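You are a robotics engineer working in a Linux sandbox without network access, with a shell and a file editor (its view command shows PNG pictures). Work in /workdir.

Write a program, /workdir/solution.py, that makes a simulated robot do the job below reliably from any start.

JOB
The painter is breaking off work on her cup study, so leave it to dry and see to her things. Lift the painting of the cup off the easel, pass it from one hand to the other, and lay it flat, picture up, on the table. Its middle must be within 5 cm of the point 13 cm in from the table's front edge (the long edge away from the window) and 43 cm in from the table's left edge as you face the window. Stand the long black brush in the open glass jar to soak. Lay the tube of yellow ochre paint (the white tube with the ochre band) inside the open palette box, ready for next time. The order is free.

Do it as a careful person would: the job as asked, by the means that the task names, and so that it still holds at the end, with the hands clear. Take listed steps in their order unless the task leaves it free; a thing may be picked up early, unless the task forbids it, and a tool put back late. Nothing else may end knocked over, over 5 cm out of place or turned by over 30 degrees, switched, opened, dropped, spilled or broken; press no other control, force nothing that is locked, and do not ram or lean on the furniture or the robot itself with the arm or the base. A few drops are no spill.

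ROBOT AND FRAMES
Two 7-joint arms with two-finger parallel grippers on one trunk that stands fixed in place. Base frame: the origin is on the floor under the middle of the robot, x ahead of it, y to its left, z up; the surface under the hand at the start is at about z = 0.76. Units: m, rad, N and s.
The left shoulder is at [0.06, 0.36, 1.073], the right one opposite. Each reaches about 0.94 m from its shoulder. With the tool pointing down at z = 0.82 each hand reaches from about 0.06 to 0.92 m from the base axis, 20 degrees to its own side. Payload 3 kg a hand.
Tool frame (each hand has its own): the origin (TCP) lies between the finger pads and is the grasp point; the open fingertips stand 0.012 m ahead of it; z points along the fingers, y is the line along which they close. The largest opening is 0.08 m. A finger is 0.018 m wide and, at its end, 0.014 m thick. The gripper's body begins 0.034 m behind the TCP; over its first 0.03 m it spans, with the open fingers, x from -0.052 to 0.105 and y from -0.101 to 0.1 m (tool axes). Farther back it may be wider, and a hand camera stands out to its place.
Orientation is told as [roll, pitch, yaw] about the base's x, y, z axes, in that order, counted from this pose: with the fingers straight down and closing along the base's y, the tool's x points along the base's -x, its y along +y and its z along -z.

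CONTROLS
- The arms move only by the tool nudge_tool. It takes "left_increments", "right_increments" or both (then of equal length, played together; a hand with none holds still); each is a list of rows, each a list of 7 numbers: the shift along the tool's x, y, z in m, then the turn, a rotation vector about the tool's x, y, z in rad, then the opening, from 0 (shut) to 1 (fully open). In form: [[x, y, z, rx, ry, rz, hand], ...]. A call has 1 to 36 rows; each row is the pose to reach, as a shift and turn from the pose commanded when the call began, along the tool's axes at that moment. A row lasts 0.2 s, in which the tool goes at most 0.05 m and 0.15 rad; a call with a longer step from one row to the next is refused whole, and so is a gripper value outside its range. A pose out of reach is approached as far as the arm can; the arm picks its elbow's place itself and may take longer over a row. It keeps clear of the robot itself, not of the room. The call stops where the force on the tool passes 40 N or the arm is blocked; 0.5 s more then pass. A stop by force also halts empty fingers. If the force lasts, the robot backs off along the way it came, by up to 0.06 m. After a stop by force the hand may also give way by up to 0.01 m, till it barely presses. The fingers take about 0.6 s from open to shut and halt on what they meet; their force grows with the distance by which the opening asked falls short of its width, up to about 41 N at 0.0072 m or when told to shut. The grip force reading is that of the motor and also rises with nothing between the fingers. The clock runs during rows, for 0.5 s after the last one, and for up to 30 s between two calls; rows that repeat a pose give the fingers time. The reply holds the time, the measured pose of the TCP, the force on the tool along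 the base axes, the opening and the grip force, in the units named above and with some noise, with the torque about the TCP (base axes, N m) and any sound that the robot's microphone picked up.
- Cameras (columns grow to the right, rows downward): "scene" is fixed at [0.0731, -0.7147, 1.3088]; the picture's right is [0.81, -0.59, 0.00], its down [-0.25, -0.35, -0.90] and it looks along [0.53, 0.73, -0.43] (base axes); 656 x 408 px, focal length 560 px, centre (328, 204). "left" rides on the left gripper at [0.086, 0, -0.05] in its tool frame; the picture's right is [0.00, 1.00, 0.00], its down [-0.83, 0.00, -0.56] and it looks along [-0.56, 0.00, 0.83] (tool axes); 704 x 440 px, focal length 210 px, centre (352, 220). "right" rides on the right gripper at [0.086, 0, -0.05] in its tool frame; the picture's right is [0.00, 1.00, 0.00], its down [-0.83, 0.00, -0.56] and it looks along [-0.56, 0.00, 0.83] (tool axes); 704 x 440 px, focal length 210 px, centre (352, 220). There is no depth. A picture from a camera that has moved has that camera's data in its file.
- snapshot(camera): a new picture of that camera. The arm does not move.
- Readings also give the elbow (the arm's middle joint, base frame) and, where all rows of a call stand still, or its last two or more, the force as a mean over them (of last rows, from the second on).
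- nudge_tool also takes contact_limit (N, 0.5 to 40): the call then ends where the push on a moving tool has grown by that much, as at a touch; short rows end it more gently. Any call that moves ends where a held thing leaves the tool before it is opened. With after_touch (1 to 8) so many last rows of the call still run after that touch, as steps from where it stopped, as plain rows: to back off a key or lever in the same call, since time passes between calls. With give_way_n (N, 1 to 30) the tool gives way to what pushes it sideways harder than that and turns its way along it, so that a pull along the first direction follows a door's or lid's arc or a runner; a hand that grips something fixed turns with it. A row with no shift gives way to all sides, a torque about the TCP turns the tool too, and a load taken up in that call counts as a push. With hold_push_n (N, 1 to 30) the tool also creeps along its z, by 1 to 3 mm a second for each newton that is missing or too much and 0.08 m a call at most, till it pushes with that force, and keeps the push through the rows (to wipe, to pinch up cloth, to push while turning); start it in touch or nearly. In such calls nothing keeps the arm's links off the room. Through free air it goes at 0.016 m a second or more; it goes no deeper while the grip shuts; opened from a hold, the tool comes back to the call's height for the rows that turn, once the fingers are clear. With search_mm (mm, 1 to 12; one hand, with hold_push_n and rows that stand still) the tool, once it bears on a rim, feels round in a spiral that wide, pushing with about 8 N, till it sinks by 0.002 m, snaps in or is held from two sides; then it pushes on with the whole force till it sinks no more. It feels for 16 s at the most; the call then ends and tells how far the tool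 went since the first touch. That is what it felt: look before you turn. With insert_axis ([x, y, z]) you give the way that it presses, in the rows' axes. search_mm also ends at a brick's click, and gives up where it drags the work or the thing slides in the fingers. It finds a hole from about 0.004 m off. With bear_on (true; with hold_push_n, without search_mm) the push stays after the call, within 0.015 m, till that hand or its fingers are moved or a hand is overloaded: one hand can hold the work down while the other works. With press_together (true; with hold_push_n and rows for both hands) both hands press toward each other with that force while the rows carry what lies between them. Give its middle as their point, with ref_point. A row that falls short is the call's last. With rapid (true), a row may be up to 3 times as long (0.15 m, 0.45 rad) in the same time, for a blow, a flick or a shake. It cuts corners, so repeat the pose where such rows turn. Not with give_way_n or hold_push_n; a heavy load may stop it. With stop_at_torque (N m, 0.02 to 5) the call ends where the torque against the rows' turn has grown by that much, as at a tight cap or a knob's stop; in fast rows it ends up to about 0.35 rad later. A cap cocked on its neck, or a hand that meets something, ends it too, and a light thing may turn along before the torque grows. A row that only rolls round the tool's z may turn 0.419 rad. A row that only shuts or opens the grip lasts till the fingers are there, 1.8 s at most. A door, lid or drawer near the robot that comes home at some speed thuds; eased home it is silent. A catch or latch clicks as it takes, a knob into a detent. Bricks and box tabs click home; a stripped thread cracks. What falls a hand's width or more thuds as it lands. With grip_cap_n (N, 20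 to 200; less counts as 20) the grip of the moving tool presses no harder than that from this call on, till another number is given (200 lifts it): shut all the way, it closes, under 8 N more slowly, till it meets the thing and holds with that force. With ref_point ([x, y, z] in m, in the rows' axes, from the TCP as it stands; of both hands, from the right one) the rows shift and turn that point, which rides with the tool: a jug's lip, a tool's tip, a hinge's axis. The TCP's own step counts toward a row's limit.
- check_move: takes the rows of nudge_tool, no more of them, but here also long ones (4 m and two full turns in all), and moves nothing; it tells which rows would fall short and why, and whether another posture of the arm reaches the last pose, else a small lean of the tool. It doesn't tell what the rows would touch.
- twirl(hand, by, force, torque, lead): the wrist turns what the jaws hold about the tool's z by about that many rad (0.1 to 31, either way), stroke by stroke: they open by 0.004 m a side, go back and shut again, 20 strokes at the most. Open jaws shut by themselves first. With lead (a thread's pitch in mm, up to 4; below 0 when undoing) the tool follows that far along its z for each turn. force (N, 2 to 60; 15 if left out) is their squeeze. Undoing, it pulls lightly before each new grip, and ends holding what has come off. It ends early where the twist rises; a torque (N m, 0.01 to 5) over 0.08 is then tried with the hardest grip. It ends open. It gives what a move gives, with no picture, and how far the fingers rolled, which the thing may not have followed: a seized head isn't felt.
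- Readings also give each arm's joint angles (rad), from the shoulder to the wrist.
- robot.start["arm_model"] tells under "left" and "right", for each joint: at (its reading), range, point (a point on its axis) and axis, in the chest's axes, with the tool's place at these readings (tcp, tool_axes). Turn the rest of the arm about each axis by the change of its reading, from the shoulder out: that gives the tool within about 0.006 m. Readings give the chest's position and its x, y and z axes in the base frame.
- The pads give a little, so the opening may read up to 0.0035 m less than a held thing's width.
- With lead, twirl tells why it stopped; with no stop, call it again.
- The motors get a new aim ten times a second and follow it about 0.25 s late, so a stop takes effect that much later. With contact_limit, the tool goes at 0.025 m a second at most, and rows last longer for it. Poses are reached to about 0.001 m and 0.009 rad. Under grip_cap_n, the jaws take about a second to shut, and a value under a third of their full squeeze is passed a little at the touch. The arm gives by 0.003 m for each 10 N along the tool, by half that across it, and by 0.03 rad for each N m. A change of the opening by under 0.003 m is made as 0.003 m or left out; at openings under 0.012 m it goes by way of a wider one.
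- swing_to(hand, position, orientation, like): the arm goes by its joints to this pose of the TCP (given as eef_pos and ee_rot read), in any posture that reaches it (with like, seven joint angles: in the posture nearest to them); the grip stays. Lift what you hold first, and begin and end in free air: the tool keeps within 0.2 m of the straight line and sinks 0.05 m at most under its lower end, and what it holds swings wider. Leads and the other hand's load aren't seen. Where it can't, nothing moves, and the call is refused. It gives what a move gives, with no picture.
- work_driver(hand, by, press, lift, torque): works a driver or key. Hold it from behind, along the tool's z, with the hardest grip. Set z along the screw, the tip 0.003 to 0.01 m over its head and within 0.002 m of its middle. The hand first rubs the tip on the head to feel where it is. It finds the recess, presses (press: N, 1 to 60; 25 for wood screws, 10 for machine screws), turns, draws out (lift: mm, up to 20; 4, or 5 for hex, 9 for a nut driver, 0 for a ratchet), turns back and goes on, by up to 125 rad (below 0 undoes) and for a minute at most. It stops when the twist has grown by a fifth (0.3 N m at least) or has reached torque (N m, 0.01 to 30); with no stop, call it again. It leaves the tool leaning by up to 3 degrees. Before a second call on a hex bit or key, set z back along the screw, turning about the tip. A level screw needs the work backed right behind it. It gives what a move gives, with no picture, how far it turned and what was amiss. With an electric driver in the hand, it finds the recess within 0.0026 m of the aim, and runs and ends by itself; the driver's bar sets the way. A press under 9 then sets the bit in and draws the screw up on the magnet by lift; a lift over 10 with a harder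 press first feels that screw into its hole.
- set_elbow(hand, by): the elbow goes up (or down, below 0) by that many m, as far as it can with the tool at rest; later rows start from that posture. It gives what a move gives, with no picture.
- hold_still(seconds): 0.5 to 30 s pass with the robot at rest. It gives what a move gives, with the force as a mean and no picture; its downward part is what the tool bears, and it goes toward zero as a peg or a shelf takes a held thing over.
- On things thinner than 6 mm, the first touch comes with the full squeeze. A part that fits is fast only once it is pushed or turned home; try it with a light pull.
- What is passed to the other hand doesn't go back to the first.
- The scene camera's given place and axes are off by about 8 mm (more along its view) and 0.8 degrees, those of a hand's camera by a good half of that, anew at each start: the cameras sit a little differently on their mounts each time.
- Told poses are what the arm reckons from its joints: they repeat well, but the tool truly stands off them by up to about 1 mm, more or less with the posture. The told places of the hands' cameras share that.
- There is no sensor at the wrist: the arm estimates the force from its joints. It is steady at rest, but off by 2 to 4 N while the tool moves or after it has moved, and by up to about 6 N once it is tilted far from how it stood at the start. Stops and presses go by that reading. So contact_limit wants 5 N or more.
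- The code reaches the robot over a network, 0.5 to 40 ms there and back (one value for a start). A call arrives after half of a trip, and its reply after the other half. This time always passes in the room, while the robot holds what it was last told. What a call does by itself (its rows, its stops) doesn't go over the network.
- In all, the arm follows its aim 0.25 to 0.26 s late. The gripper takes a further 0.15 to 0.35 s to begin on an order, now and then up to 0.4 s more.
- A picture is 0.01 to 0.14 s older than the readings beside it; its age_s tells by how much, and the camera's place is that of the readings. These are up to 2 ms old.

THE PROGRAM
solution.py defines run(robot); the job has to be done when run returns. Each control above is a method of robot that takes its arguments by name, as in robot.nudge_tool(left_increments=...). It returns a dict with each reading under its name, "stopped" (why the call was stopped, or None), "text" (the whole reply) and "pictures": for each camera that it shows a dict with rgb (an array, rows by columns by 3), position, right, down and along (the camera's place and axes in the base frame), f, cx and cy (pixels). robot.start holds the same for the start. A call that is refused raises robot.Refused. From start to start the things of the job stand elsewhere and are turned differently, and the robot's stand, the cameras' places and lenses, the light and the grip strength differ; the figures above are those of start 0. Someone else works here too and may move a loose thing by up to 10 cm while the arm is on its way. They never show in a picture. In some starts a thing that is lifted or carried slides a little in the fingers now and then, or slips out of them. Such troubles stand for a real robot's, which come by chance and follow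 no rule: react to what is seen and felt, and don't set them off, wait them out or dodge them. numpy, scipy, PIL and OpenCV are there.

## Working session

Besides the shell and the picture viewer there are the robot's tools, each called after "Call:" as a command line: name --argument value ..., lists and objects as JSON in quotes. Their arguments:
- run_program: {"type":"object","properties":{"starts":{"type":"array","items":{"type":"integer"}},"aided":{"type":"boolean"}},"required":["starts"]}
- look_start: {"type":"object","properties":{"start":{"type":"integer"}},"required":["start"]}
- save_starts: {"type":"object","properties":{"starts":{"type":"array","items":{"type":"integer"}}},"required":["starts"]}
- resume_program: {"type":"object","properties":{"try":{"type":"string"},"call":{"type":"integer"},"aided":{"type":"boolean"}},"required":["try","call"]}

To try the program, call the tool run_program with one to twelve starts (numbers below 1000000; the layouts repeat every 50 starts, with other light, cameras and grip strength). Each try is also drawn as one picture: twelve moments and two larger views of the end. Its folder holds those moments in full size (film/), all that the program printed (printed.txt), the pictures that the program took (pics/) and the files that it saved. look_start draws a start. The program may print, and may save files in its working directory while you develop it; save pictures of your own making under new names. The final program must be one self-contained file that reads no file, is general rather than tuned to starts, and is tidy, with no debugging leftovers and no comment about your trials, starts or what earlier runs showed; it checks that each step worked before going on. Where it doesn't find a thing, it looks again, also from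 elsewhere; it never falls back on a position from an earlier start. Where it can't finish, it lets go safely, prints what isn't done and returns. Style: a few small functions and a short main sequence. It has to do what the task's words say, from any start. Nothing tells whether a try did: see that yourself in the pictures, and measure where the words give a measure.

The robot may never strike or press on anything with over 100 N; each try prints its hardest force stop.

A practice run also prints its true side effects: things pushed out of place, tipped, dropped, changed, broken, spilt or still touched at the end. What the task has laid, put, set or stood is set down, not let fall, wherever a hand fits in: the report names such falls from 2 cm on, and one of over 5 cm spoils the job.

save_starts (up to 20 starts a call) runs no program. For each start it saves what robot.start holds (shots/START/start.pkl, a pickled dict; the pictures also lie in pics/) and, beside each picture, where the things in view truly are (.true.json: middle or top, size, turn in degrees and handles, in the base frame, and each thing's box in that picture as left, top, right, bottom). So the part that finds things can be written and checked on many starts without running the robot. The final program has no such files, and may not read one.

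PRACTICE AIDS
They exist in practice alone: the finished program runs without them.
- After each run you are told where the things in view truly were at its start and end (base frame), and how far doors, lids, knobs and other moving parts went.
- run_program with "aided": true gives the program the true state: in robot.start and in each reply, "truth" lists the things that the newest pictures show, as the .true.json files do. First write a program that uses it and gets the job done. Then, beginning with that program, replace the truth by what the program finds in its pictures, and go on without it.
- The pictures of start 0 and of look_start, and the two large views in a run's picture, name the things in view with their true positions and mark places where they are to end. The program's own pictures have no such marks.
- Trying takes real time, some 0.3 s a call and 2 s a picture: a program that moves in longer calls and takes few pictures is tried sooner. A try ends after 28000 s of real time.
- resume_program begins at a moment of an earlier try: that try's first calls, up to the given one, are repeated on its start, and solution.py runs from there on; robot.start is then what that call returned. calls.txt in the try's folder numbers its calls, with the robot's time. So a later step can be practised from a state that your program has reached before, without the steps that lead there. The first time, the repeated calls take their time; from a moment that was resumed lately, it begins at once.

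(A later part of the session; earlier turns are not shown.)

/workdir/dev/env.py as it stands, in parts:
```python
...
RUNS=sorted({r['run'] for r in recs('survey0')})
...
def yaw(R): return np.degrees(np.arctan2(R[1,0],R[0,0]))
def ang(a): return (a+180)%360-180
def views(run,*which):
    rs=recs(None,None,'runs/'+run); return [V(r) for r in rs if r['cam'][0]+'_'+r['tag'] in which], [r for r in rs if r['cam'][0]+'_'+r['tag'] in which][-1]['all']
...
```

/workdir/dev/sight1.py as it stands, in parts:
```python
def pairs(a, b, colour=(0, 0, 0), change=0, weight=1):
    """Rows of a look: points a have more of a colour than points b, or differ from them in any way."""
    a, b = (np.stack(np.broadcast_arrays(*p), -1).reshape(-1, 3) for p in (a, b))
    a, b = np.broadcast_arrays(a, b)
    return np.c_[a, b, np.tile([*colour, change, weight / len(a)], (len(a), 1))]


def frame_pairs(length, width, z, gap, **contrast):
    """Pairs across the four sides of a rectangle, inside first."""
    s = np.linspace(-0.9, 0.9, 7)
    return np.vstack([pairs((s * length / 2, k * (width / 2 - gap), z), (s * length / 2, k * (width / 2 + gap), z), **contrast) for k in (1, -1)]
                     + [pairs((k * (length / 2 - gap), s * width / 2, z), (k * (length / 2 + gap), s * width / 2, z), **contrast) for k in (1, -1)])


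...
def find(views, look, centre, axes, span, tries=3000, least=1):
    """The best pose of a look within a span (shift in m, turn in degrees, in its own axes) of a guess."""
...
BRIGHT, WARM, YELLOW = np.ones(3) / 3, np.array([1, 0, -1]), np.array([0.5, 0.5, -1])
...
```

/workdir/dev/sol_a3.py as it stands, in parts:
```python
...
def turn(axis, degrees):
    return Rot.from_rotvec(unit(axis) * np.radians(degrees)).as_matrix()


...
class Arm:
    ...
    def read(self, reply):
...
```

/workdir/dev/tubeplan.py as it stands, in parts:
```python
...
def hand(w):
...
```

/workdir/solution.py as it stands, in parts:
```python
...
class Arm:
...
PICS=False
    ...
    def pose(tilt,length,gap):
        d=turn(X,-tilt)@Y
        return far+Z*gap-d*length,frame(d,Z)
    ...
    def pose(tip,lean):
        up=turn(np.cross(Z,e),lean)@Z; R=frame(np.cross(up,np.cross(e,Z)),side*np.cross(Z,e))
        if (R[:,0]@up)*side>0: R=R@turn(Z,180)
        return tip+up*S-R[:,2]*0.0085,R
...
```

View /workdir/view/a.png

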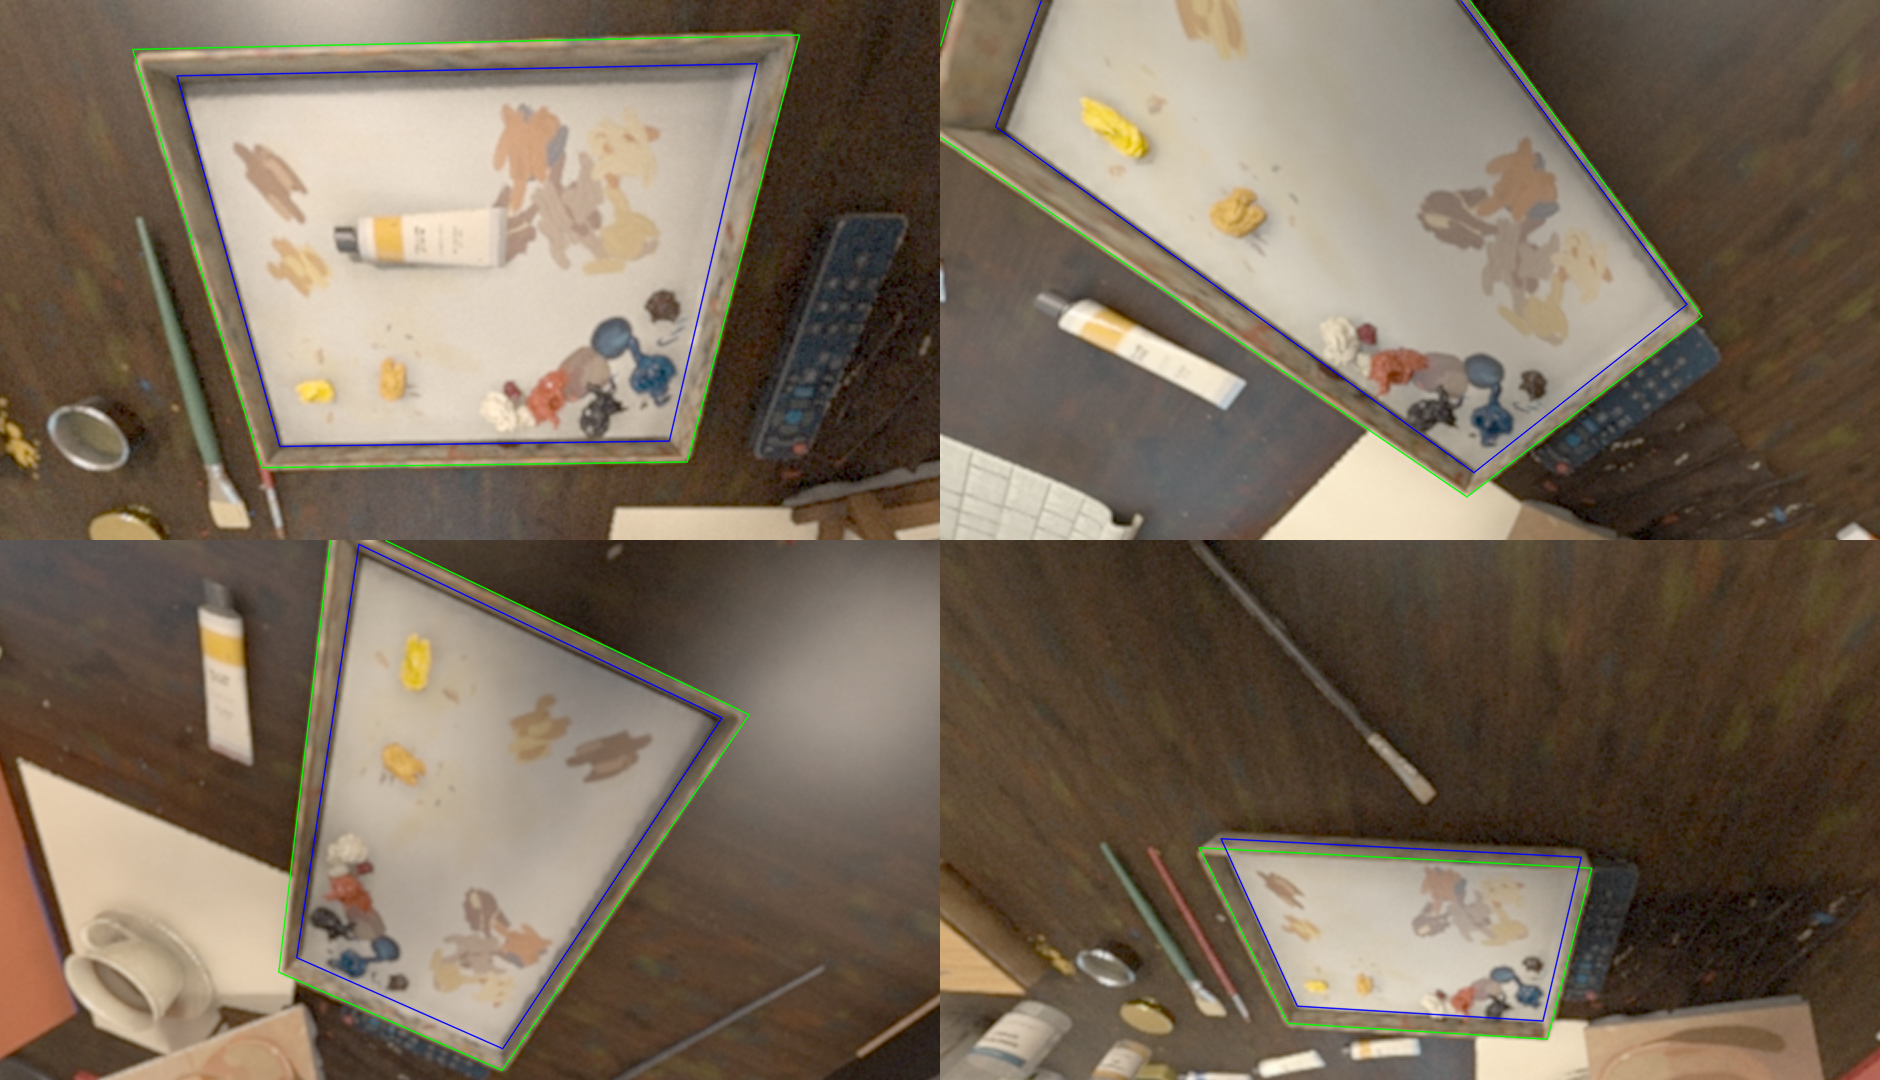

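```bash
cd /workdir && python - <<'E'
s=open('/tmp/t.py').read()
E
cat > /tmp/t.py <<'E'
exec(open('/workdir/dev/env.py').read())
def bl(l,w,g,k):
    x,y=np.array([[-.137,-.1,-.136,-.03],[.061,.09,.011,.07]])
    return np.vstack([frame_pairs(l, w, 0, gap, colour=BRIGHT - WARM,weight=.5) for gap in g]
      +[frame_pairs(0.335, 0.25, 0.025, .002, colour=k*BRIGHT,weight=1.5)]
      +[pairs((-x,-y,0),(x,y,.003),BRIGHT,weight=2)])
for par in[(.315,.23,(.006,.02),2),(.315,.23,(.008,.016),3)]:
 for run in RUNS[3:]:
  for w in[('r_survey0','r_survey1','r_survey2','r_survey3','r_survey4'),('r_survey2',),('r_survey4',),('l_survey2',),('r_tube_done',)]:
    try: vs,T=views(run,*w)
    except IndexError: continue
    t=views(run,'r_survey4')[1]['palette box']; tP=turn(Z,t['yaw']); tc=t['centre']
    c,R,s=find(vs,bl(*par),np.array([.6,-.25,.77]),I,[.3,.3,0,0,0,180],40000); print(run[9:],w[-1],((c-tc)@tP*1000)[:2],'%.1f %.2f'%(ang(yaw(R)-yaw(tP)),s),end=' | ')
  print()
E
python /tmp/t.py
```

```text
252 r_survey4 [-0.3  -0.24] -0.4 0.82 | 252 r_survey2 [-0.35 -1.12] -0.4 0.85 | 252 r_survey4 [-1.37 -0.1 ] -0.4 0.65 | 252 l_survey2 [0.27 0.66] -0.2 0.77 | 
322 r_survey4 [-0.32  0.84] 0.4 0.81 | 322 r_survey2 [-0.37  0.94] 0.4 0.88 | 322 r_survey4 [-2.57  0.84] 0.5 0.63 | 322 l_survey2 [0.28 0.37] 0.6 0.78 | 322 r_tube_done [ 0.12 -0.25] 0.4 0.84 | 
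388 r_survey4 [-0.09 -0.8 ] 0.3 0.69 | 388 r_survey2 [-0.    1.17] -0.3 0.71 | 388 r_survey4 [-14.24  -1.11] 0.3 0.49 | 388 l_survey2 [-0.18 -1.36] 0.2 0.70 | 388 r_tube_done [-0.69 -1.37] 0.1 0.77 | 
447 r_survey4 [0.36 0.97] 0.1 0.68 | 447 r_survey2 [0.4  3.11] 0.0 0.73 | 447 r_survey4 [-0.52 -0.6 ] 0.7 0.55 | 447 l_survey2 [1.21 0.42] 0.2 0.75 | 447 r_tube_done [-0.45  0.28] 0.1 0.75 | 
510 r_survey4 [2.62 5.27] -0.4 0.53 | 510 r_survey2 [4.93 6.29] 1.5 0.54 | 510 r_survey4 [-6.66 -4.72] 0.4 0.53 | 510 l_survey2 [4.27 6.54] 0.4 0.63 | 
564 r_survey4 [-0.63 -0.85] 0.3 0.71 | 564 r_survey2 [-0.45  0.37] -0.3 0.71 | 564 r_survey4 [-1.08 -1.18] 0.5 0.68 | 564 l_survey2 [ 0.55 -0.56] 0.3 0.81 | 564 r_tube_done [-1.14 -0.41] -0.0 0.75 | 
252 r_survey4 [-0.68 -0.7 ] -0.5 0.85 | 252 r_survey2 [-0.91 -1.16] -0.4 0.90 | 252 r_survey4 [-1.27  0.1 ] -0.5 0.67 | 252 l_survey2 [-0.36  0.09] -0.2 0.80 | 
322 r_survey4 [-0.46  0.86] 0.3 0.85 | 322 r_survey2 [-0.37  0.99] 0.4 0.91 | 322 r_survey4 [-32.62  -0.19] 0.8 0.59 | 322 l_survey2 [-0.13  0.69] 0.7 0.83 | 322 r_tube_done [-0.23 -0.74] 0.5 0.85 | 
388 r_survey4 [ 0.09 -1.11] 0.2 0.73 | 388 r_survey2 [0.38 0.86] -0.7 0.75 | 388 r_survey4 [-14.21  -2.75] 1.0 0.48 | 388 l_survey2 [-0.07 -1.52] 0.3 0.77 | 388 r_tube_done [-1.14 -2.26] 0.4 0.76 | 
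447 r_survey4 [-0.05  1.06] 0.1 0.72 | 447 r_survey2 [-0.13  2.98] -0.0 0.77 | 447 r_survey4 [-0.54 -0.62] 0.7 0.57 | 447 l_survey2 [ 1.37 -0.01] 0.1 0.77 | 447 r_tube_done [-0.44 -0.52] 0.5 0.74 | 
510 r_survey4 [2.81 5.58] -0.4 0.56 | 510 r_survey2 [4.96 6.12] 1.6 0.59 | 510 r_survey4 [-8.   -4.84] 0.3 0.59 | 510 l_survey2 [4.57 6.75] 0.3 0.67 | 
564 r_survey4 [-0.68 -0.77] 0.3 0.74 | 564 r_survey2 [-0.89  0.3 ] -0.2 0.76 | 564 r_survey4 [-1.14 -1.24] 0.5 0.70 | 564 l_survey2 [ 0.05 -1.11] 0.6 0.83 | 564 r_tube_done [-0.98 -0.38] -0.2 0.75 | 
```

```bash
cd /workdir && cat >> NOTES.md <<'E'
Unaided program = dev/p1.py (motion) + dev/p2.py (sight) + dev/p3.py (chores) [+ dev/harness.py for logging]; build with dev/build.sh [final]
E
cat > dev/p1.py <<'E'
"""Lays the cup painting out to dry, stands the black brush in the jar and puts the ochre tube in the palette box."""
import itertools
import warnings
from typing import NamedTuple

import cv2
import numpy as np
from scipy.optimize import least_squares
from scipy.spatial.transform import Rotation as Rot

warnings.filterwarnings("ignore", message="Gimbal lock")

X, Y, Z = LEVEL = np.eye(3)
DOWN = np.diag([-1.0, 1.0, -1.0])
TABLE = 0.76
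CAMERA = np.array([0.086, 0.0, -0.05])
SHOULDER = {"left": np.array([0.06, 0.36, 1.073]), "right": np.array([0.06, -0.36, 1.073])}
PARKED = {"left": np.array([0.42, 0.45, 1.10]), "right": np.array([0.36, -0.60, 1.10])}
ELBOW_UP = [0.0, -0.4, 0.0, 2.5, 0.0, 1.1, 0.0]


class Trouble(Exception):
    """A step did not work."""


# ---------------------------------------------------------------- geometry

class Pose(NamedTuple):
    p: np.ndarray
    R: np.ndarray = LEVEL

    def __matmul__(self, other):
        return Pose(self.p + self.R @ other.p, self.R @ other.R)

    def __add__(self, shift):
        return Pose(self.p + shift, self.R)

    def inverse(self):
        return Pose(-self.R.T @ self.p, self.R.T)

    def back(self, distance):
        return Pose(self.p - self.R[:, 2] * distance, self.R)

    def off(self, other):
        """Distance between two poses, with a turn counted at a lever of 0.1 m."""
        return np.linalg.norm(self.p - other.p) + 0.1 * Rot.from_matrix(self.R.T @ other.R).magnitude()


def unit(v):
    return np.asarray(v, float) / np.linalg.norm(v)


def turn(axis, degrees):
    return cv2.Rodrigues(unit(axis) * np.radians(degrees))[0]


def heading(v):
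    return np.degrees(np.arctan2(v[1], v[0]))


def frame(z, y):
    """Tool axes with the fingers along z, closing as nearly as possible along y."""
    z = unit(z)
    y = unit(y - z * (y @ z))
    return np.c_[np.cross(y, z), y, z]


def between(a, b, step, turns=0):
    """Poses along the straight way from a to b, with so many whole turns of roll added."""
    D = a.R.T @ b.R
    roll = np.arctan2(D[1, 0] - D[0, 1], D[0, 0] + D[1, 1])
    lean = Rot.from_matrix(D @ Rot.from_rotvec(-roll * Z).as_matrix()).as_rotvec()
    roll += 2 * np.pi * turns
    n = np.ceil(max(np.linalg.norm(b.p - a.p) / step, np.hypot(roll, np.linalg.norm(lean)) / min(0.12, 5 * step), 1))
    return [Pose(a.p + (b.p - a.p) * s, a.R @ (Rot.from_rotvec(lean * s) * Rot.from_rotvec(roll * s * Z)).as_matrix())
            for s in np.arange(1, n + 1) / n]


# ---------------------------------------------------------------- arms

class Arm:
    def __init__(self, robot, name):
        self.robot, self.name = robot, name
        self.model = {key: np.array(value) for key, value in robot.start["arm_model"][name].items()}
        self.chest = np.array(robot.start["chest position"])
        self.seat = np.zeros(6)
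        self.asked_opening = 0.08
        self.taken_at = None
        self.read(robot.start)

    def read(self, reply):
        self.pose = Pose(np.array(reply[self.name + "_eef_pos"]),
                         Rot.from_euler("xyz", reply[self.name + "_ee_rot"]).as_matrix() @ DOWN)
        self.q = np.array(reply[self.name + "_joint angles"])
        self.opening = reply[self.name + "_opening"]
        return reply["stopped"]

    def holds(self):
        return self.asked_opening == 0 and self.opening > 0.0015

    def forward(self, q):
        """The tool's pose at these joint angles, and a point on each joint's axis and its direction."""
        link, points, axes = Pose(self.chest), [], []
        for point, axis, angle in zip(self.model["point"], self.model["axis"], q - self.model["at"]):
            points.append(link.p + link.R @ point)
            axes.append(link.R @ axis)
            spin = turn(axis, np.degrees(angle))
            link = link @ Pose(point - spin @ point, spin)
        return link @ Pose(self.model["tcp"], self.model["tool_axes"].T), np.array(points), np.array(axes)

    def posture(self, goal):
        """Joint angles at a pose with the elbow up, and the whole turns of roll that keep the last joint in range."""
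        q = self.q
        for aim in between(self.pose, goal, 0.04) + [goal] * 8:
            for _ in range(2):
                at, points, axes = self.forward(q)
                miss = np.r_[aim.p - at.p, 0.3 * cv2.Rodrigues(aim.R @ at.R.T)[0].ravel(), -0.03 * q[2]]
                J = np.r_[np.cross(axes, at.p - points).T, 0.3 * axes.T, 0.03 * np.eye(7)[2:3]]
                q = q + np.linalg.solve(J.T @ J + 2e-3 * np.eye(7), J.T @ miss)
        over = np.round((q[6] - self.model["range"][6].mean()) / (2 * np.pi))
        q[6] -= 2 * np.pi * over
        return q, -over * np.sign(axes[6] @ goal.R[:, 2])

    def slack(self, goal):
        """How far each joint is from its nearer limit at a pose."""
        q, (low, high) = self.posture(goal)[0], self.model["range"].T
        return np.minimum(q - low, high - q)

    def way(self, goal, step=0.04):
        return between(self.pose, goal, step, self.posture(goal)[1])

    def rows(self, poses):
        rows, last = [], np.zeros(3)
        for shift, spin in (self.pose.inverse() @ pose for pose in poses):
            spin = Rot.from_matrix(spin).as_rotvec()
            last = spin - 2 * np.pi * unit(spin) if spin @ last < -1 else spin
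            rows.append([*shift, *last, self.asked_opening / 0.08])
        return {self.name + "_increments": np.round(rows, 5).tolist()}

    def reaches(self, poses):
        thinned = poses[::-(len(poses) // 36 + 1)][::-1]
        return "would fall short" not in self.robot.check_move(**self.rows(thinned))["text"]

    def play(self, poses, **options):
        """Goes through the poses; tells whether it was stopped."""
        held = self.holds()
        for k in range(0, len(poses), 24):
            stopped = self.read(self.robot.nudge_tool(**self.rows(poses[k:k + 24]), **options))
            if held and (not self.holds() or "left the tool" in str(stopped)):
                raise Trouble(f"it slipped from the {self.name} hand")
            if stopped:
                return True
        return False

    def follow(self, poses):
        if self.play(poses) or self.pose.off(poses[-1]) > 0.012:
            raise Trouble(f"the {self.name} hand stopped short")

    def move(self, goal, step=0.035):
        self.follow(between(self.pose, goal, step))

    def feel(self, goal, step=0.005):
        """Moves slowly until it gets there or touches something; tells whether it touched."""
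        return self.play(between(self.pose, goal, step), contact_limit=8)

    def swing(self, goal, like):
        if self.read(self.robot.swing_to(hand=self.name, position=goal.p.tolist(), like=list(map(float, like)),
                                         orientation=Rot.from_matrix(goal.R @ DOWN).as_euler("xyz").tolist())):
            raise Trouble(f"the {self.name} arm was stopped")

    def travel(self, goal, step=0.04):
        """A long move through free air: straight where the arm can, else by its joints."""
        way = self.way(goal, step)
        if self.reaches(way):
            self.follow(way)
        else:
            self.swing(goal, self.posture(goal)[0])

    def park(self):
        home = Pose(PARKED[self.name], DOWN)
        if self.pose.off(home) > 0.01:
            inward = (SHOULDER[self.name] - self.pose.p) * [1, 1, 0]
            rise = max(1.06 - self.pose.p[2], 0)
            self.play(between(self.pose, self.pose + Z * rise + inward * 0.2 * rise, 0.035))
            self.swing(home, ELBOW_UP)

    def jaws(self, opening, **options):
        self.asked_opening = min(opening, 0.08)
        self.play([self.pose] * 3, **options)

    def grasp(self, thinnest, thickest, force=200):
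        self.jaws(0, grip_cap_n=force)
        if not thinnest < self.opening < thickest:
            self.jaws(self.opening + 0.02)
            raise Trouble(f"the {self.name} hand missed its grip")
        self.taken_at = self.pose

    def look(self):
        self.read(self.robot.hold_still(seconds=0.5))
        return View(self.robot.snapshot(camera=self.name)["pictures"][self.name], self.seat)

    def aim(self, eye, target, ahead=None):
        """Takes the camera to eye, with target in the part of the picture that the fingers leave free."""
        sight = unit(np.subtract(target, eye))
        across = unit(np.cross(sight, turn(Z, heading(sight) if ahead is None else ahead) @ -X))
        R = frame(turn(across, 15) @ sight, across)
        self.travel(Pose(eye - R @ CAMERA, R))

    def view(self, eye, target, ahead=None):
        self.aim(eye, target, ahead)
        return self.look()
E
cat > dev/p2.py <<'E'


# ---------------------------------------------------------------- cameras

class View:
    """A hand camera's picture; seat is how far the camera sits off its told place (shift, turn)."""

    def __init__(self, picture, seat):
        self.picture = picture
        self.f, self.centre = float(picture["f"]), np.float32([picture["cx"], picture["cy"]])
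        self.tone = np.log(picture["rgb"][:275].astype(np.float32) + 6)  # the fingers begin below these rows
        self.reseat(seat)

    def reseat(self, seat):
        told = np.c_[self.picture["right"], self.picture["down"], self.picture["along"]]
        self.eye = self.picture["position"] + told @ seat[:3]
        self.axes = told @ Rot.from_rotvec(seat[3:]).as_matrix()

    def pixels(self, points):
        d = (points - self.eye.astype(points.dtype)) @ self.axes.astype(points.dtype)
        return d[..., :2] * (self.f / np.maximum(d[..., 2:], 1e-3)) + self.centre

    def rays(self, pixels):
        return np.c_[(pixels - self.centre) / self.f, np.ones(len(pixels))] @ self.axes.T

    def sample(self, points):
        """Log colours at a table of points; NaN where they are out of view."""
        return cv2.remap(self.tone, np.float32(self.pixels(points) - 0.5), None, cv2.INTER_LINEAR,
                         borderValue=(np.nan,) * 3)


def keypoints(view, cell=0.0012):
    """Marks on the table as seen from above: their places, pixels and descriptors."""
    plan = np.stack(np.broadcast_arrays(np.arange(0.15, 1.1, cell)[:, None], np.arange(-0.7, 0.8, cell), TABLE + 0.01), -1)
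    grey = 16 * np.exp(view.sample(plan).mean(-1) / 2)
    near = np.uint8(np.isfinite(grey) & (np.linalg.norm(plan - view.eye, axis=-1) < 0.62))
    keys, descriptors = cv2.SIFT_create(contrastThreshold=0.015).detectAndCompute(
        np.uint8(np.nan_to_num(grey).clip(0, 255)), cv2.erode(near, np.ones((15, 15))))
    places = plan[0, 0] + cell * np.reshape([(key.pt[1], key.pt[0], 0) for key in keys], (-1, 3))
    return places, view.pixels(places), descriptors


def calibrate(groups):
    """The seats of the cameras, one for each group of views, at which the rays to the same marks meet."""
    marked = [(view, *keypoints(view)) for group in groups for view in group]
    shared, usual = [], np.repeat([0.005, 0.008], 3)
    for (a, at_a, px_a, keys_a), (b, at_b, px_b, keys_b) in itertools.combinations(marked, 2):
        if min(len(at_a), len(at_b)) > 1 and np.linalg.norm(a.eye - b.eye) > 0.05:
            same = [(m.queryIdx, m.trainIdx) for m, n in cv2.BFMatcher().knnMatch(keys_a, keys_b, k=2)
                    if m.distance < 0.8 * n.distance and np.linalg.norm(at_a[m.queryIdx] - at_b[m.trainIdx]) < 0.05]
            i, j = np.array(same, int).reshape(-1, 2).T
            shared.append((a, px_a[i], b, px_b[j]))

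    def gaps(x):
        for group, seat in zip(groups, x.reshape(-1, 6) * usual):
            for view in group:
                view.reseat(seat)
        skew = [(np.cross(a.rays(i), b.rays(j)), b.eye - a.eye) for a, i, b, j in shared]
        return np.concatenate([n @ base / np.linalg.norm(n, axis=1) / 0.001 for n, base in skew] + [x / 2])

    x = np.zeros(6 * len(groups))
    for loss in ("soft_l1", "cauchy"):
        x = least_squares(gaps, x, loss=loss).x
    gaps(x)
    return x.reshape(-1, 6) * usual


# ---------------------------------------------------------------- what the things look like
# A look is a list of point pairs in a thing's own frame, each with the contrast that is expected between them.

BRIGHT, WARM, YELLOW = np.ones(3) / 3, np.array([1, 0, -1]), np.array([0.5, 0.5, -1])


def pairs(a, b, colour=(0, 0, 0), change=0, weight=1):
    """Points a have more of a colour than points b, or differ from them; with a weight below 0 they are alike."""
    a, b = np.broadcast_arrays(*(np.stack(np.broadcast_arrays(*p), -1).reshape(-1, 3) for p in (a, b)))
    return np.c_[a, b, np.tile([*colour, change, weight / len(a)], (len(a), 1))]


def outline(length, width, z, gap, **contrast):
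    """Pairs across the four sides of a rectangle, from inside to outside."""
    s = np.linspace(-0.45, 0.45, 7)
    sides = [[(s * length, k * (width / 2 + g), z) for g in (-gap, gap)] for k in (1, -1)]
    ends = [[(k * (length / 2 + g), s * width, z) for g in (-gap, gap)] for k in (1, -1)]
    return np.vstack([pairs(*edge, **contrast) for edge in sides + ends])


def ring(a, b, n, x=0, y=0):
    t = np.linspace(0, 2 * np.pi, n, endpoint=False)
    return x + a * np.cos(t), y + b * np.sin(t), 0


def corner_look():
    """The table's front left corner: two long edges with plain table inside them."""
    y, x = np.linspace(-1.2, -0.05, 40), np.linspace(0.02, 0.25, 12)
    return np.vstack([pairs((g, y, 0), (-g, y, 0), change=1.5) for g in (0.004, 0.012)]
                     + [pairs((g, y, 0), (g + 0.015, y, 0), change=1.5, weight=-0.5) for g in (0.004, 0.02, 0.036)]
                     + [pairs((x, g, 0), (x, -g, 0), 2 * BRIGHT) for g in (0.004, 0.012)]
                     + [pairs((x, -g, 0), (x, -g - 0.03, 0), change=1.5, weight=-0.5) for g in (0.004, 0.034)])


def painting_look():
    """From the middle, x to the picture's right and z out of it: the outline, the dark coffee, the saucer's shadow."""
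    x, y = np.array([[-0.075, -0.05, -0.025], [-0.054, -0.061, -0.066]])
    return np.vstack([outline(0.24, 0.18, 0.002, gap, change=2) for gap in (0.002, 0.007)]
                     + [pairs(ring(0.046, 0.026, 10, 0.025, 0.038), ring(0.022, 0.008, 10, 0.025, 0.038), 2 * BRIGHT, weight=4)]
                     + [pairs((x, y + g, 0), (x, y, 0), 3 * BRIGHT) for g in (0.018, -0.018)])


def lying_brush_look():
    """From the tip, x along the handle: tan bristles, a bright ferrule and a long grey line on the brown table."""
    head, handle = np.linspace(0.004, 0.054, 6), np.linspace(0.07, 0.29, 14)
    return np.vstack([pairs((head, 0, 0), (head, g, 0), 2 * BRIGHT, weight=2) for g in (0.009, -0.009)]
                     + [pairs((handle, 0, 0), (handle, g, 0), -2 * WARM, change=2, weight=2) for g in (0.007, -0.007)]
                     + [pairs((handle, 0.007, 0), (handle, -0.007, 0), change=2, weight=-2),
                        pairs((0.003, 0, 0), ([-0.003, -0.01], 0, 0), 1.5 * BRIGHT),
                        pairs((0.052, 0, 0), ([0.063, 0.07], 0, 0), 1.5 * BRIGHT, weight=0.5),
                        pairs((0.008, 0, 0), ([0.03, 0.045], 0, 0), 4 * WARM, weight=0.5)])


def upright_brush_look():
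    """The same frame, seen along y: a dark line against the room."""
    head, handle = np.linspace(0.004, 0.05, 6), np.linspace(0.065, 0.2, 14)
    return np.vstack([pairs((handle, 0, g), (handle, 0, 0), 1.5 * BRIGHT, change=0.5, weight=2) for g in (0.008, -0.008)]
                     + [pairs((head, 0, g), (head, 0, 0), change=2, weight=0.5) for g in (0.007, -0.007)]
                     + [pairs((handle, 0, 0.008), (handle, 0, -0.008), change=2, weight=-1),
                        pairs(([0.045, 0.052], 0, 0), ([0.07, 0.063], 0, 0), BRIGHT)])


def jar_look():
    """The golden ring round the jar's neck."""
    gold, inside, outside = (ring(r, r, 32) for r in (0.0285, 0.022, 0.035))
    return np.vstack([pairs(gold, beside, BRIGHT + 6 * YELLOW) for beside in (inside, outside)]
                     + [pairs(inside, outside, change=2, weight=-0.3)])


def tube_look(on_table):
    """From the middle, x toward the cap: an ochre band on white and a dark cap; on the table also the white outline."""
    x, y = np.linspace(-0.042, 0.008, 4), np.array([-0.006, 0, 0.006])
    half, z = 0.0125 + (0.04 - x) * 0.055, 0.001 + x * 0.12
    rows = [pairs((0.022, y, 0.014), (white, y, 0.013), 1.5 * YELLOW, weight=2) for white in (0.007, 0.036, -0.02)]
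    if not on_table:
        return np.vstack(rows + [pairs((white, y, 0.01), (0.048, y * 0.6, 0.01), BRIGHT, weight=2) for white in (0.036, 0, -0.03)]
                         + [pairs((x[:3], 0, 0), (x[:3] + 0.012, g, 0.003), change=2, weight=-2) for g in (0.008, -0.008)])
    return np.vstack(rows + [pairs((x, k * (half - g), z), (x, k * (half + g), z), 0.8 * BRIGHT) for k in (1, -1) for g in (0.003, 0.008)]
                     + [pairs((0.022, y, 0.014), (0.022, g, 0.005), BRIGHT + YELLOW) for g in (0.024, -0.024)]
                     + [pairs((-0.046, y, -0.005), (-0.054, y, -0.005), 0.8 * BRIGHT),
                        pairs((0.036, y, 0.01), (0.048, y, 0.01), 0.8 * BRIGHT)])


def box_look():
    """From the middle of the white floor, y toward the row of paint blobs: the floor, the rim, the dark blobs."""
    x, y = np.array([[-0.137, -0.1, -0.136, -0.03], [0.061, 0.09, 0.011, 0.07]])
    return np.vstack([outline(0.315, 0.23, 0, gap, colour=BRIGHT - WARM, weight=0.5) for gap in (0.006, 0.02)]
                     + [outline(0.335, 0.25, 0.025, 0.002, colour=2 * BRIGHT, weight=1.5),
                        pairs((-x, -y, 0), (x, y, 0.003), BRIGHT, weight=2)])


def match(views, look, places, axes, least=1):
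    """How well a look agrees with the views at each pose, up to 1; least is the part of it that should be in view."""
    look, places, axes = map(np.float32, (look, places, axes))
    points, colour, change = np.r_[look[:, :3], look[:, 3:6]], look[:, 6:9], look[:, 9]
    weight = look[:, 10] / look[:, 10].clip(0).sum()
    total, seen = np.zeros((2, len(places)))
    for k, view in itertools.product(range(0, len(places), 2000), views):
        part = slice(k, k + 2000)
        d = np.subtract(*np.split(view.sample(points @ axes[part].transpose(0, 2, 1) + places[part, None]), 2, axis=1))
        agree = np.tanh(np.einsum("npc,pc->np", d, colour) + change * np.sqrt(np.einsum("npc,npc->np", d, d)))
        total[part] += np.nan_to_num(agree) @ weight
        seen[part] += np.isfinite(agree) @ weight.clip(0)
    return total / np.maximum(seen, least)


def find(views, look, guess, span, enough, tries=5000, least=1, about=np.zeros(3)):
    """The best pose of a look within a span of a guess (m and degrees, its own axes); None if it agrees too little."""
    span, random = np.r_[span[:3], np.radians(span[3:])], np.random.default_rng(0)

    def poses(x):
        spin = Rot.from_euler("xyz", x[:, 3:]).as_matrix()
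        return guess.p + (x[:, :3] + about - spin @ about) @ guess.R.T, guess.R @ spin

    x = (np.arange(tries)[:, None] * np.sqrt([2, 3, 5, 7, 11, 13]) % 1 * 2 - 1) * span
    score, step = match(views, look, *poses(x), least), np.minimum(span, [0.008] * 3 + [0.1] * 3)
    for keep in (300, 200, 120, 80, 50, 30, 20, 12, 8, 5, 3, 2, 1, 1, 1, 1):
        size = 3000 // max(keep, 5)
        noise = random.normal(size=(keep, size, 6)) * step * np.linspace(0, 1, size)[:, None] ** 2
        brood = (x[np.argsort(-score)[:keep], None] + noise).clip(-1.1 * span, 1.1 * span)
        scores = match(views, look, *poses(brood.reshape(-1, 6)), least).reshape(keep, size)
        x, score, step = brood[np.arange(keep), scores.argmax(1)], scores.max(1), step * 0.9
    return Pose(*(part[0] for part in poses(x))) if score[0] > enough else None
E
cat > dev/p3.py <<'E'


CORNER, PAINTING, JAR, BOX = corner_look(), painting_look(), jar_look(), box_look()
LYING_BRUSH, UPRIGHT_BRUSH, TUBE, BOXED_TUBE = lying_brush_look(), upright_brush_look(), tube_look(True), tube_look(False)


def search(arm, viewpoints, name, *what, **options):
    """Looks from one place after another until the last two pictures show the thing."""
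    views = []
    for eye, target, ahead in viewpoints:
        views.append(arm.view(eye, (*target, TABLE), ahead))
        found = len(views) > 1 and find(views[-2:], *what, **options)
        if found:
            return found
    raise Trouble(f"the {name} was not found")


def survey(left, right):
    """Calibrates the hand cameras on what lies on the table, and finds the table's front left corner."""
    middle = [((0.58, 0.04, 1.10), (0.58, -0.12), -70), ((0.38, -0.12, 1.10), (0.56, -0.14), 0), ((0.50, -0.20, 1.08), (0.55, -0.12), 50)]
    tours = {left: [((0.30, 0.45, 1.18), (0.40, 0.45), 0), ((0.58, 0.50, 1.18), (0.58, 0.40), -90), *middle],
             right: [((0.27, -0.25, 1.12), (0.36, -0.25), 0), *middle, ((0.62, -0.36, 1.10), (0.66, -0.24), 110)]}
    groups = []
    for arm, tour in tours.items():
        groups.append([arm.view(eye, (*target, TABLE), ahead) for eye, target, ahead in tour])
        arm.park()
    left.seat, right.seat = calibrate(groups)
    corner = CORNER, Pose(np.array([0.3, 0.7, TABLE])), [0.2, 0.25, 0, 0, 0, 10], 0.15, 20000
    again = [((0.25, 0.60, 1.20), (0.28, 0.60), 0), ((0.45, 0.50, 1.20), (0.40, 0.50), -90), ((0.30, 0.30, 1.20), (0.30, 0.40), 60)]
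    return find(groups[0][:2] + groups[1][:2], *corner) or search(left, again, "table's corner", *corner)


# ---------------------------------------------------------------- the painting

LEFT_EDGE = Pose(np.array([-0.098, 0.055, 0.001]), frame(X, Z))
RIGHT_EDGE = Pose(np.array([0.098, 0.0, 0.0]), frame(-X, Z))
HANDOVER = Pose(np.array([0.46, 0.08, 0.97]), turn(Z, -68))


def lift_painting(left, right):
    """The left hand takes the painting off the easel by its edge while the right one watches. Gives the hold on it."""
    viewpoints = [((0.45, -0.15, 1.14), (0.85, 0.1), 25), ((0.45, 0.10, 1.14), (0.88, 0.12), 0),
                  ((0.38, -0.05, 1.20), (0.75, 0.1), 10), ((0.55, -0.05, 1.18), (0.85, 0.15), 30)]
    standing = Pose(np.array([0.78, 0.12, 0.86]), turn(Z, -85) @ turn(X, 55))
    painting = search(right, viewpoints, "painting", PAINTING, standing, [0.2, 0.12, 0.17, 15, 20, 20], 0.7, 200000)
    span = [0.02, 0.02, 0.02, 8, 8, 8]
    painting = find([right.view(painting.p + painting.R @ [0.03, 0, 0.22] + Z * 0.1, painting.p)], PAINTING, painting, span, 0.7)
    if painting:
        left.travel((painting @ LEFT_EDGE).back(0.06) + Z * 0.13)
        left.jaws(0.044)
        left.move((painting @ LEFT_EDGE).back(0.06))
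        painting = find([right.look()], PAINTING, painting, span, 0.7)
    if not painting:
        raise Trouble("the painting is not where it was seen")
    left.move((painting @ LEFT_EDGE).back(0.03), 0.015)
    if left.feel(painting @ LEFT_EDGE):
        raise Trouble("the left hand met something at the easel")
    left.grasp(0.002, 0.007)
    hold = left.pose.inverse() @ painting
    left.move(left.pose + painting.R @ [0, 0.025, 0.01], 0.008)
    left.move(left.pose + Z * 0.06 - X * 0.02, 0.02)
    return hold


def held_painting(view, arm, hold, edge):
    """The painting as it is seen in a hand, where it may have slid or turned."""
    return find([view], PAINTING, arm.pose @ hold, [0.02, 0.02, 0.004, 3, 3, 35], 0.6, 20000, about=edge.p)


def pass_painting(left, right, hold):
    """Holds the painting out flat and takes it over with the right hand. Gives the new hold."""
    right.travel(Pose(np.array([0.45, -0.25, 1.15]), DOWN))
    left.travel(HANDOVER @ hold.inverse(), 0.025)
    for side in (0, 0.06, -0.06):
        view = right.view(HANDOVER.p + HANDOVER.R @ [0.15, side, 0.25], HANDOVER.p)
        painting = held_painting(view, left, hold, LEFT_EDGE)
        if painting:
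            break
    else:
        raise Trouble("the painting was not seen in the left hand")
    grip = painting @ RIGHT_EDGE
    right.travel(grip.back(0.09) + Z * 0.1)
    right.move(grip.back(0.06))
    right.move(grip, 0.015)
    right.grasp(0.002, 0.007)
    right.taken_at = None
    left.jaws(0.06)
    left.move(left.pose.back(0.07))
    left.move(Pose(left.pose.p + Z * 0.12 + Y * 0.05, turn(left.pose.R[:, 2], 40) @ left.pose.R))
    return right.pose.inverse() @ painting


def lay_painting(left, right, hold, goal):
    """Stands the painting on its far edge, grips it anew at the very rim, lowers it and lets it slide off a finger."""
    def leaning(tilt, gap):
        return goal @ Pose(np.array([-0.12, 0, gap]), turn(Y, -tilt)) @ Pose(X * 0.121)

    left.aim(goal.p + [0.03, 0.30, 0.36], goal.p + Z * 0.05)
    right.travel(leaning(60, 0.04) @ hold.inverse(), 0.025)
    hold = right.pose.inverse() @ (held_painting(left.look(), right, hold, RIGHT_EDGE) or right.pose @ hold)
    right.move(leaning(60, 0.02) @ hold.inverse(), 0.01)
    right.feel(leaning(60, -0.003) @ hold.inverse())
    painting = held_painting(left.look(), right, hold, RIGHT_EDGE) or right.pose @ hold
    rim = Pose(np.array([0.117, 0, 0]), RIGHT_EDGE.R)
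    right.jaws(0.012)
    right.move(painting @ rim, 0.005)
    right.grasp(0.002, 0.007)
    right.taken_at = None
    right.follow([leaning(tilt, 0.003) @ rim for tilt in np.linspace(60, 24, 13)])
    for opening in (0.03, 0.055, 0.08):
        right.jaws(opening)
    lower_finger = goal @ Pose(np.array([0.12, 0, 0.012]), turn(Y, -50) @ rim.R)
    right.play(between(right.pose, lower_finger @ Pose(np.array([0, 0.04, -0.012])), 0.006))
    right.move(right.pose + goal.R[:, 0] * 0.02, 0.005)
    right.move(right.pose + goal.R[:, 0] * 0.03 + Z * 0.15)


def dry_painting(left, right, corner):
    goal = corner @ Pose(np.array([0.13, -0.43, 0]), turn(Z, -90))
    hold = pass_painting(left, right, lift_painting(left, right))
    lay_painting(left, right, hold, goal)
    painting = find([left.look()], PAINTING, goal + Z * 0.002, [0.12, 0.12, 0, 0, 0, 45], 0.65, 30000)
    if not painting or np.linalg.norm(painting.p - goal.p) > 0.04:
        raise Trouble("the painting does not lie in its place")


# ---------------------------------------------------------------- the brush

BRUSH_GRIP = 0.215
BRUSH_HEIGHT, JAR_FLOOR, JAR_RING = TABLE + 0.005, TABLE + 0.004, TABLE + 0.077


def choose_brush_grip(arms, brush):
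    """The best grip that an arm reaches; a direct one is fit for standing the brush in the jar."""
    options = []
    for arm, along, side, tilt in itertools.product(arms, (BRUSH_GRIP, 0.15, 0.09, 0.045, 0.26), (1, -1), (0, 20, -20)):
        grip = brush @ Pose(np.array([along, 0, 0.0075 + abs(tilt) * 1e-4]), frame(-Z, side * Y) @ turn(Y, tilt))
        direct = (arm.name, along, tilt) == ("left", BRUSH_GRIP, 0)
        slack = min(arm.slack(grip) - [0, 0, 0, 0, 0, 0, 0])
        slack = min(slack, arm.posture(grip)[0][3] - 0.7)
        crowded = arm.name == "left" and np.linalg.norm((grip.back(0.15).p - SHOULDER["right"])[:2]) < 0.23
        if slack > (0.03 if direct else -0.12) and not crowded:
            options.append((2 * direct + min(slack, 0.4) - 2 * abs(along - 0.15) - abs(tilt) / 100, arm, grip, direct))
    for _, arm, grip, direct in sorted(options, key=lambda option: -option[0]):
        if arm.reaches(arm.way(grip + Z * 0.1) + between(grip + Z * 0.1, grip, 0.04)):
            return arm, grip, direct
    raise Trouble("no hand reaches the brush")


def pick_brush(left, right):
    """Picks the brush off the table. Gives the arm, its hold on the brush and whether the grip is a direct one."""
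    viewpoints = [((0.25, -0.25, 1.14), (0.32, -0.25), 0), ((0.38, -0.12, 1.14), (0.42, -0.14), 0),
                  ((0.45, -0.05, 1.12), (0.42, -0.2), -70), ((0.40, -0.40, 1.12), (0.40, -0.25), 80),
                  ((0.35, 0.10, 1.18), (0.45, 0.15), 30), ((0.45, 0.20, 1.18), (0.55, 0.35), 50)]
    table = Pose(np.array([0.42, -0.05, BRUSH_HEIGHT]))
    brush = search(right, viewpoints, "brush", LYING_BRUSH, table, [0.35, 0.65, 0, 0, 0, 180], 0.65, 500000)
    right.park()
    arm, grip, direct = choose_brush_grip((left, right), brush)
    hold = grip.inverse() @ brush
    arm.travel(grip + Z * 0.1)
    arm.jaws(0.035)
    brush = find([arm.look()], LYING_BRUSH, brush, [0.002, 0.015, 0, 0, 0, 4], 0.52, least=0.3, about=hold.inverse().p)
    if not brush:
        raise Trouble("the brush is not where it was seen")
    grip = brush @ hold.inverse()
    arm.move(grip + Z * 0.02)
    arm.feel(grip)
    arm.grasp(0.002, 0.013)
    hold = arm.pose.inverse() @ brush
    arm.move(arm.pose + Z * 0.04, 0.01)
    return arm, hold, direct


def lay_brush_within_reach(arm, hold, corner):
    """Lays the brush along the front of the table, where the left hand can take it as it needs."""
    middle = corner @ Pose(np.array([0.09, -0.76, BRUSH_HEIGHT - TABLE]))
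    places = [middle @ Pose(np.zeros(3), turn(Z, way)) @ Pose(X * -0.1525) @ hold.inverse() for way in (90, -90)]
    place = max(places, key=lambda pose: min(arm.slack(pose)))
    arm.travel(place + Z * 0.05, 0.025)
    arm.move(place + Z * 0.015, 0.015)
    arm.feel(place)
    arm.jaws(0.035)
    arm.park()


def stand_brush(left, right, hold, jar):
    """Lowers the brush into the jar, bristles first and leaning a little, while the right hand's camera watches."""
    ahead = turn(Z, heading(jar.p - SHOULDER["left"]) - 50) @ X
    across = np.cross(Z, ahead)

    def dipped(height, lean, aside=0):
        tip = np.r_[jar.p[:2], JAR_FLOOR + height] - ahead * aside
        return Pose(tip, turn(across, lean) @ np.c_[Z, across, -ahead])

    def see_jar(view):
        found = find([view], JAR, jar, [0.13, 0.13, 0, 0, 0, 0], 0.33, 20000)
        if not found:
            raise Trouble("the jar is not where it was seen")
        return found

    left.move(left.pose + Z * 0.2, 0.025)
    left.travel(Pose(np.array([0.5, 0.5, 1.16]), frame(-Z, turn(Z, -30) @ (dipped(0, 0) @ hold.inverse()).R[:, 1])), 0.03)
    empty = right.view(jar.p - turn(Z, 100) @ ahead * 0.22 + Z * 0.227, jar.p + Z * 0.057)
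    jar = see_jar(empty)
    left.travel(dipped(0.165, 12) @ hold.inverse(), 0.025)
    for _ in range(4):
        view = right.look()
        jar = see_jar(view)
        brush = find([view], UPRIGHT_BRUSH, left.pose @ hold, [0.05, 0, 0.006, 0, 35, 0], 0.68, 20000, about=hold.inverse().p)
        if not brush:
            raise Trouble("the brush was not seen in the hand")
        hold = left.pose.inverse() @ brush
        if np.linalg.norm(brush.p - dipped(0.125, 12).p) > 0.012:
            left.move(dipped(0.125, 12) @ hold.inverse(), 0.015)
            continue
        for stage in ((0.125, 12), (0.08, 12), (0.02, 18, 0.012), (-0.01, 18, 0.014)):
            if left.feel(dipped(*stage) @ hold.inverse(), 0.008):
                break
        if (left.pose @ hold).p[2] < JAR_FLOOR + 0.02 and see_jar(right.look()).off(jar) < 0.015:
            break
        left.move(dipped(0.14, 12) @ hold.inverse(), 0.01)
    else:
        raise Trouble("the brush did not go into the jar")
    left.jaws(0.03)
    left.move(left.pose.back(0.05), 0.015)
    left.move(left.pose - ahead * 0.05 + Z * 0.12)
    above_rim = UPRIGHT_BRUSH[UPRIGHT_BRUSH[:, 0] > 0.105]
    if not find([right.look()], above_rim, dipped(0, 25, 0.025), [0, 0.01, 0.015, 0, 12, 25], 0.6, least=0.7):
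        raise Trouble("the brush was not seen standing in the jar")


def soak_brush(left, right, corner):
    viewpoints = [((0.58, 0.50, 1.18), (0.60, 0.40), -90), ((0.50, 0.40, 1.16), (0.64, 0.40), 0),
                  ((0.62, 0.55, 1.15), (0.62, 0.52), -60), ((0.58, 0.25, 1.15), (0.62, 0.25), -20)]
    jar = search(left, viewpoints, "jar", JAR, Pose(np.array([0.62, 0.38, JAR_RING])), [0.3, 0.35, 0, 0, 0, 0], 0.33, 80000)
    left.park()
    for _ in range(3):
        arm, hold, direct = pick_brush(left, right)
        if direct:
            return stand_brush(left, right, hold, jar)
        lay_brush_within_reach(arm, hold, corner)
    raise Trouble("the left hand does not reach the brush")


# ---------------------------------------------------------------- the tube

def hand_points(opening):
    """Points on the fingers, the gripper's body and its camera, in the tool's frame."""
    fingers = [(x, side * (opening / 2 + y), z) for side in (1, -1) for x in (0.009, -0.009)
               for z, thickness in ((0.012, 0.014), (-0.008, 0.014), (-0.03, 0.026)) for y in (0, thickness)]
    body = [(x, y, -0.034) for y in np.linspace(-0.1, 0.1, 41) for x in (0.02, -0.02)]
    rest = [(x, y, z) for y in (-0.015, 0, 0.015)
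            for x, z in ((-0.04, -0.036), (-0.052, -0.036), (-0.052, -0.05), (0.09, -0.043), (0.072, -0.06), (0.1, -0.058), (0.108, -0.073))]
    return np.array(fingers + body + rest)


def box_clearance(points, box):
    local = (points - box.p) @ box.R
    outside = np.max(np.abs(local[:, :2]) - [0.1675, 0.125], axis=1)
    walls = np.maximum(np.abs(outside + 0.0025) - 0.0025, local[:, 2] - 0.025)
    return np.minimum(walls, np.maximum(outside, local[:, 2] - 0.015)).min()


def stretch(arm, pose):
    """The distance from the shoulder to the wrist."""
    wrist = pose.back(0.207).p - SHOULDER[arm.name]
    along = wrist @ pose.R[:, 2]
    return np.hypot(along, np.sqrt(wrist @ wrist - along ** 2) - 0.088)


def choose_tube_grip(arm, tube, box):
    """The squarest pinch at the tube's band that the arm reaches and that keeps the hand off the box."""
    options = []
    for skew, tilt, lean, side in itertools.product(range(-60, 61, 10), range(-40, 41, 5), range(-10, 11, 5), (1, -1)):
        R = tube.R @ turn(X, lean) @ turn(Z, skew) @ frame(-Z, side * Y) @ turn(Y, tilt)
        opening = 0.025 / np.cos(np.radians(skew)) + 0.018 * abs(np.tan(np.radians(skew))) + 0.012
        points = hand_points(opening) @ R.T
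        grip = Pose(tube.p + tube.R @ [0.022 - abs(skew) * 2e-4, 0, 0.004], R).back(0.007)
        grip += Z * max(TABLE + 0.0015 - grip.p[2] - points[:, 2].min(), 0)
        reach, clearance = stretch(arm, grip), box_clearance(points + grip.p, box)
        if opening < 0.08 and grip.p[2] < TABLE + 0.022 and reach < 0.716 and R[2, 0] > -0.27 and clearance > -0.003:
            cost = abs(skew) / 60 + abs(tilt) / 80 + abs(lean) / 30 + max(0.006 - clearance, 0) * 400 + max(reach - 0.708, 0) * 60
            options.append((cost, grip, opening))
    for _, grip, opening in sorted(options, key=lambda option: option[0])[:60]:
        hover = grip.back(0.02) + Z * 0.06
        if arm.slack(grip)[6] > 0.15 and arm.reaches(arm.way(hover) + between(hover, grip, 0.03)):
            return grip, opening
    raise Trouble("no grip on the tube is within reach")


def pick_tube(arm, tube, box):
    """Pinches the tube from the sides and lifts it. Gives the hold on it."""
    grip, opening = choose_tube_grip(arm, tube, box)
    arm.travel(grip.back(0.02) + Z * 0.06)
    arm.jaws(opening)
    seen = find([arm.look()], TUBE, tube, [0.012, 0.012, 0, 0, 0, 10], 0.7, least=0.6)
    if not seen:
        raise Trouble("the tube is not where it was seen")
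    grip += (seen.p - tube.p) / 2
    arm.move(grip + Z * 0.02, 0.015)
    arm.feel(grip)
    arm.grasp(0.012, 0.04, force=20)
    hold = arm.pose.inverse() @ tube
    arm.move(arm.pose + Z * 0.06, 0.012)
    return hold


def stow_tube(left, right, corner):
    viewpoints = [((0.38, -0.25, 1.12), (0.60, -0.25), 0), ((0.55, -0.22, 1.12), (0.70, -0.25), 0),
                  ((0.58, 0.04, 1.10), (0.62, -0.15), -70), ((0.60, -0.36, 1.10), (0.68, -0.24), 60)]
    box = search(right, viewpoints, "palette box", BOX, Pose(np.array([0.6, -0.25, TABLE + 0.01])), [0.3, 0.3, 0, 0, 0, 180], 0.45, 60000)
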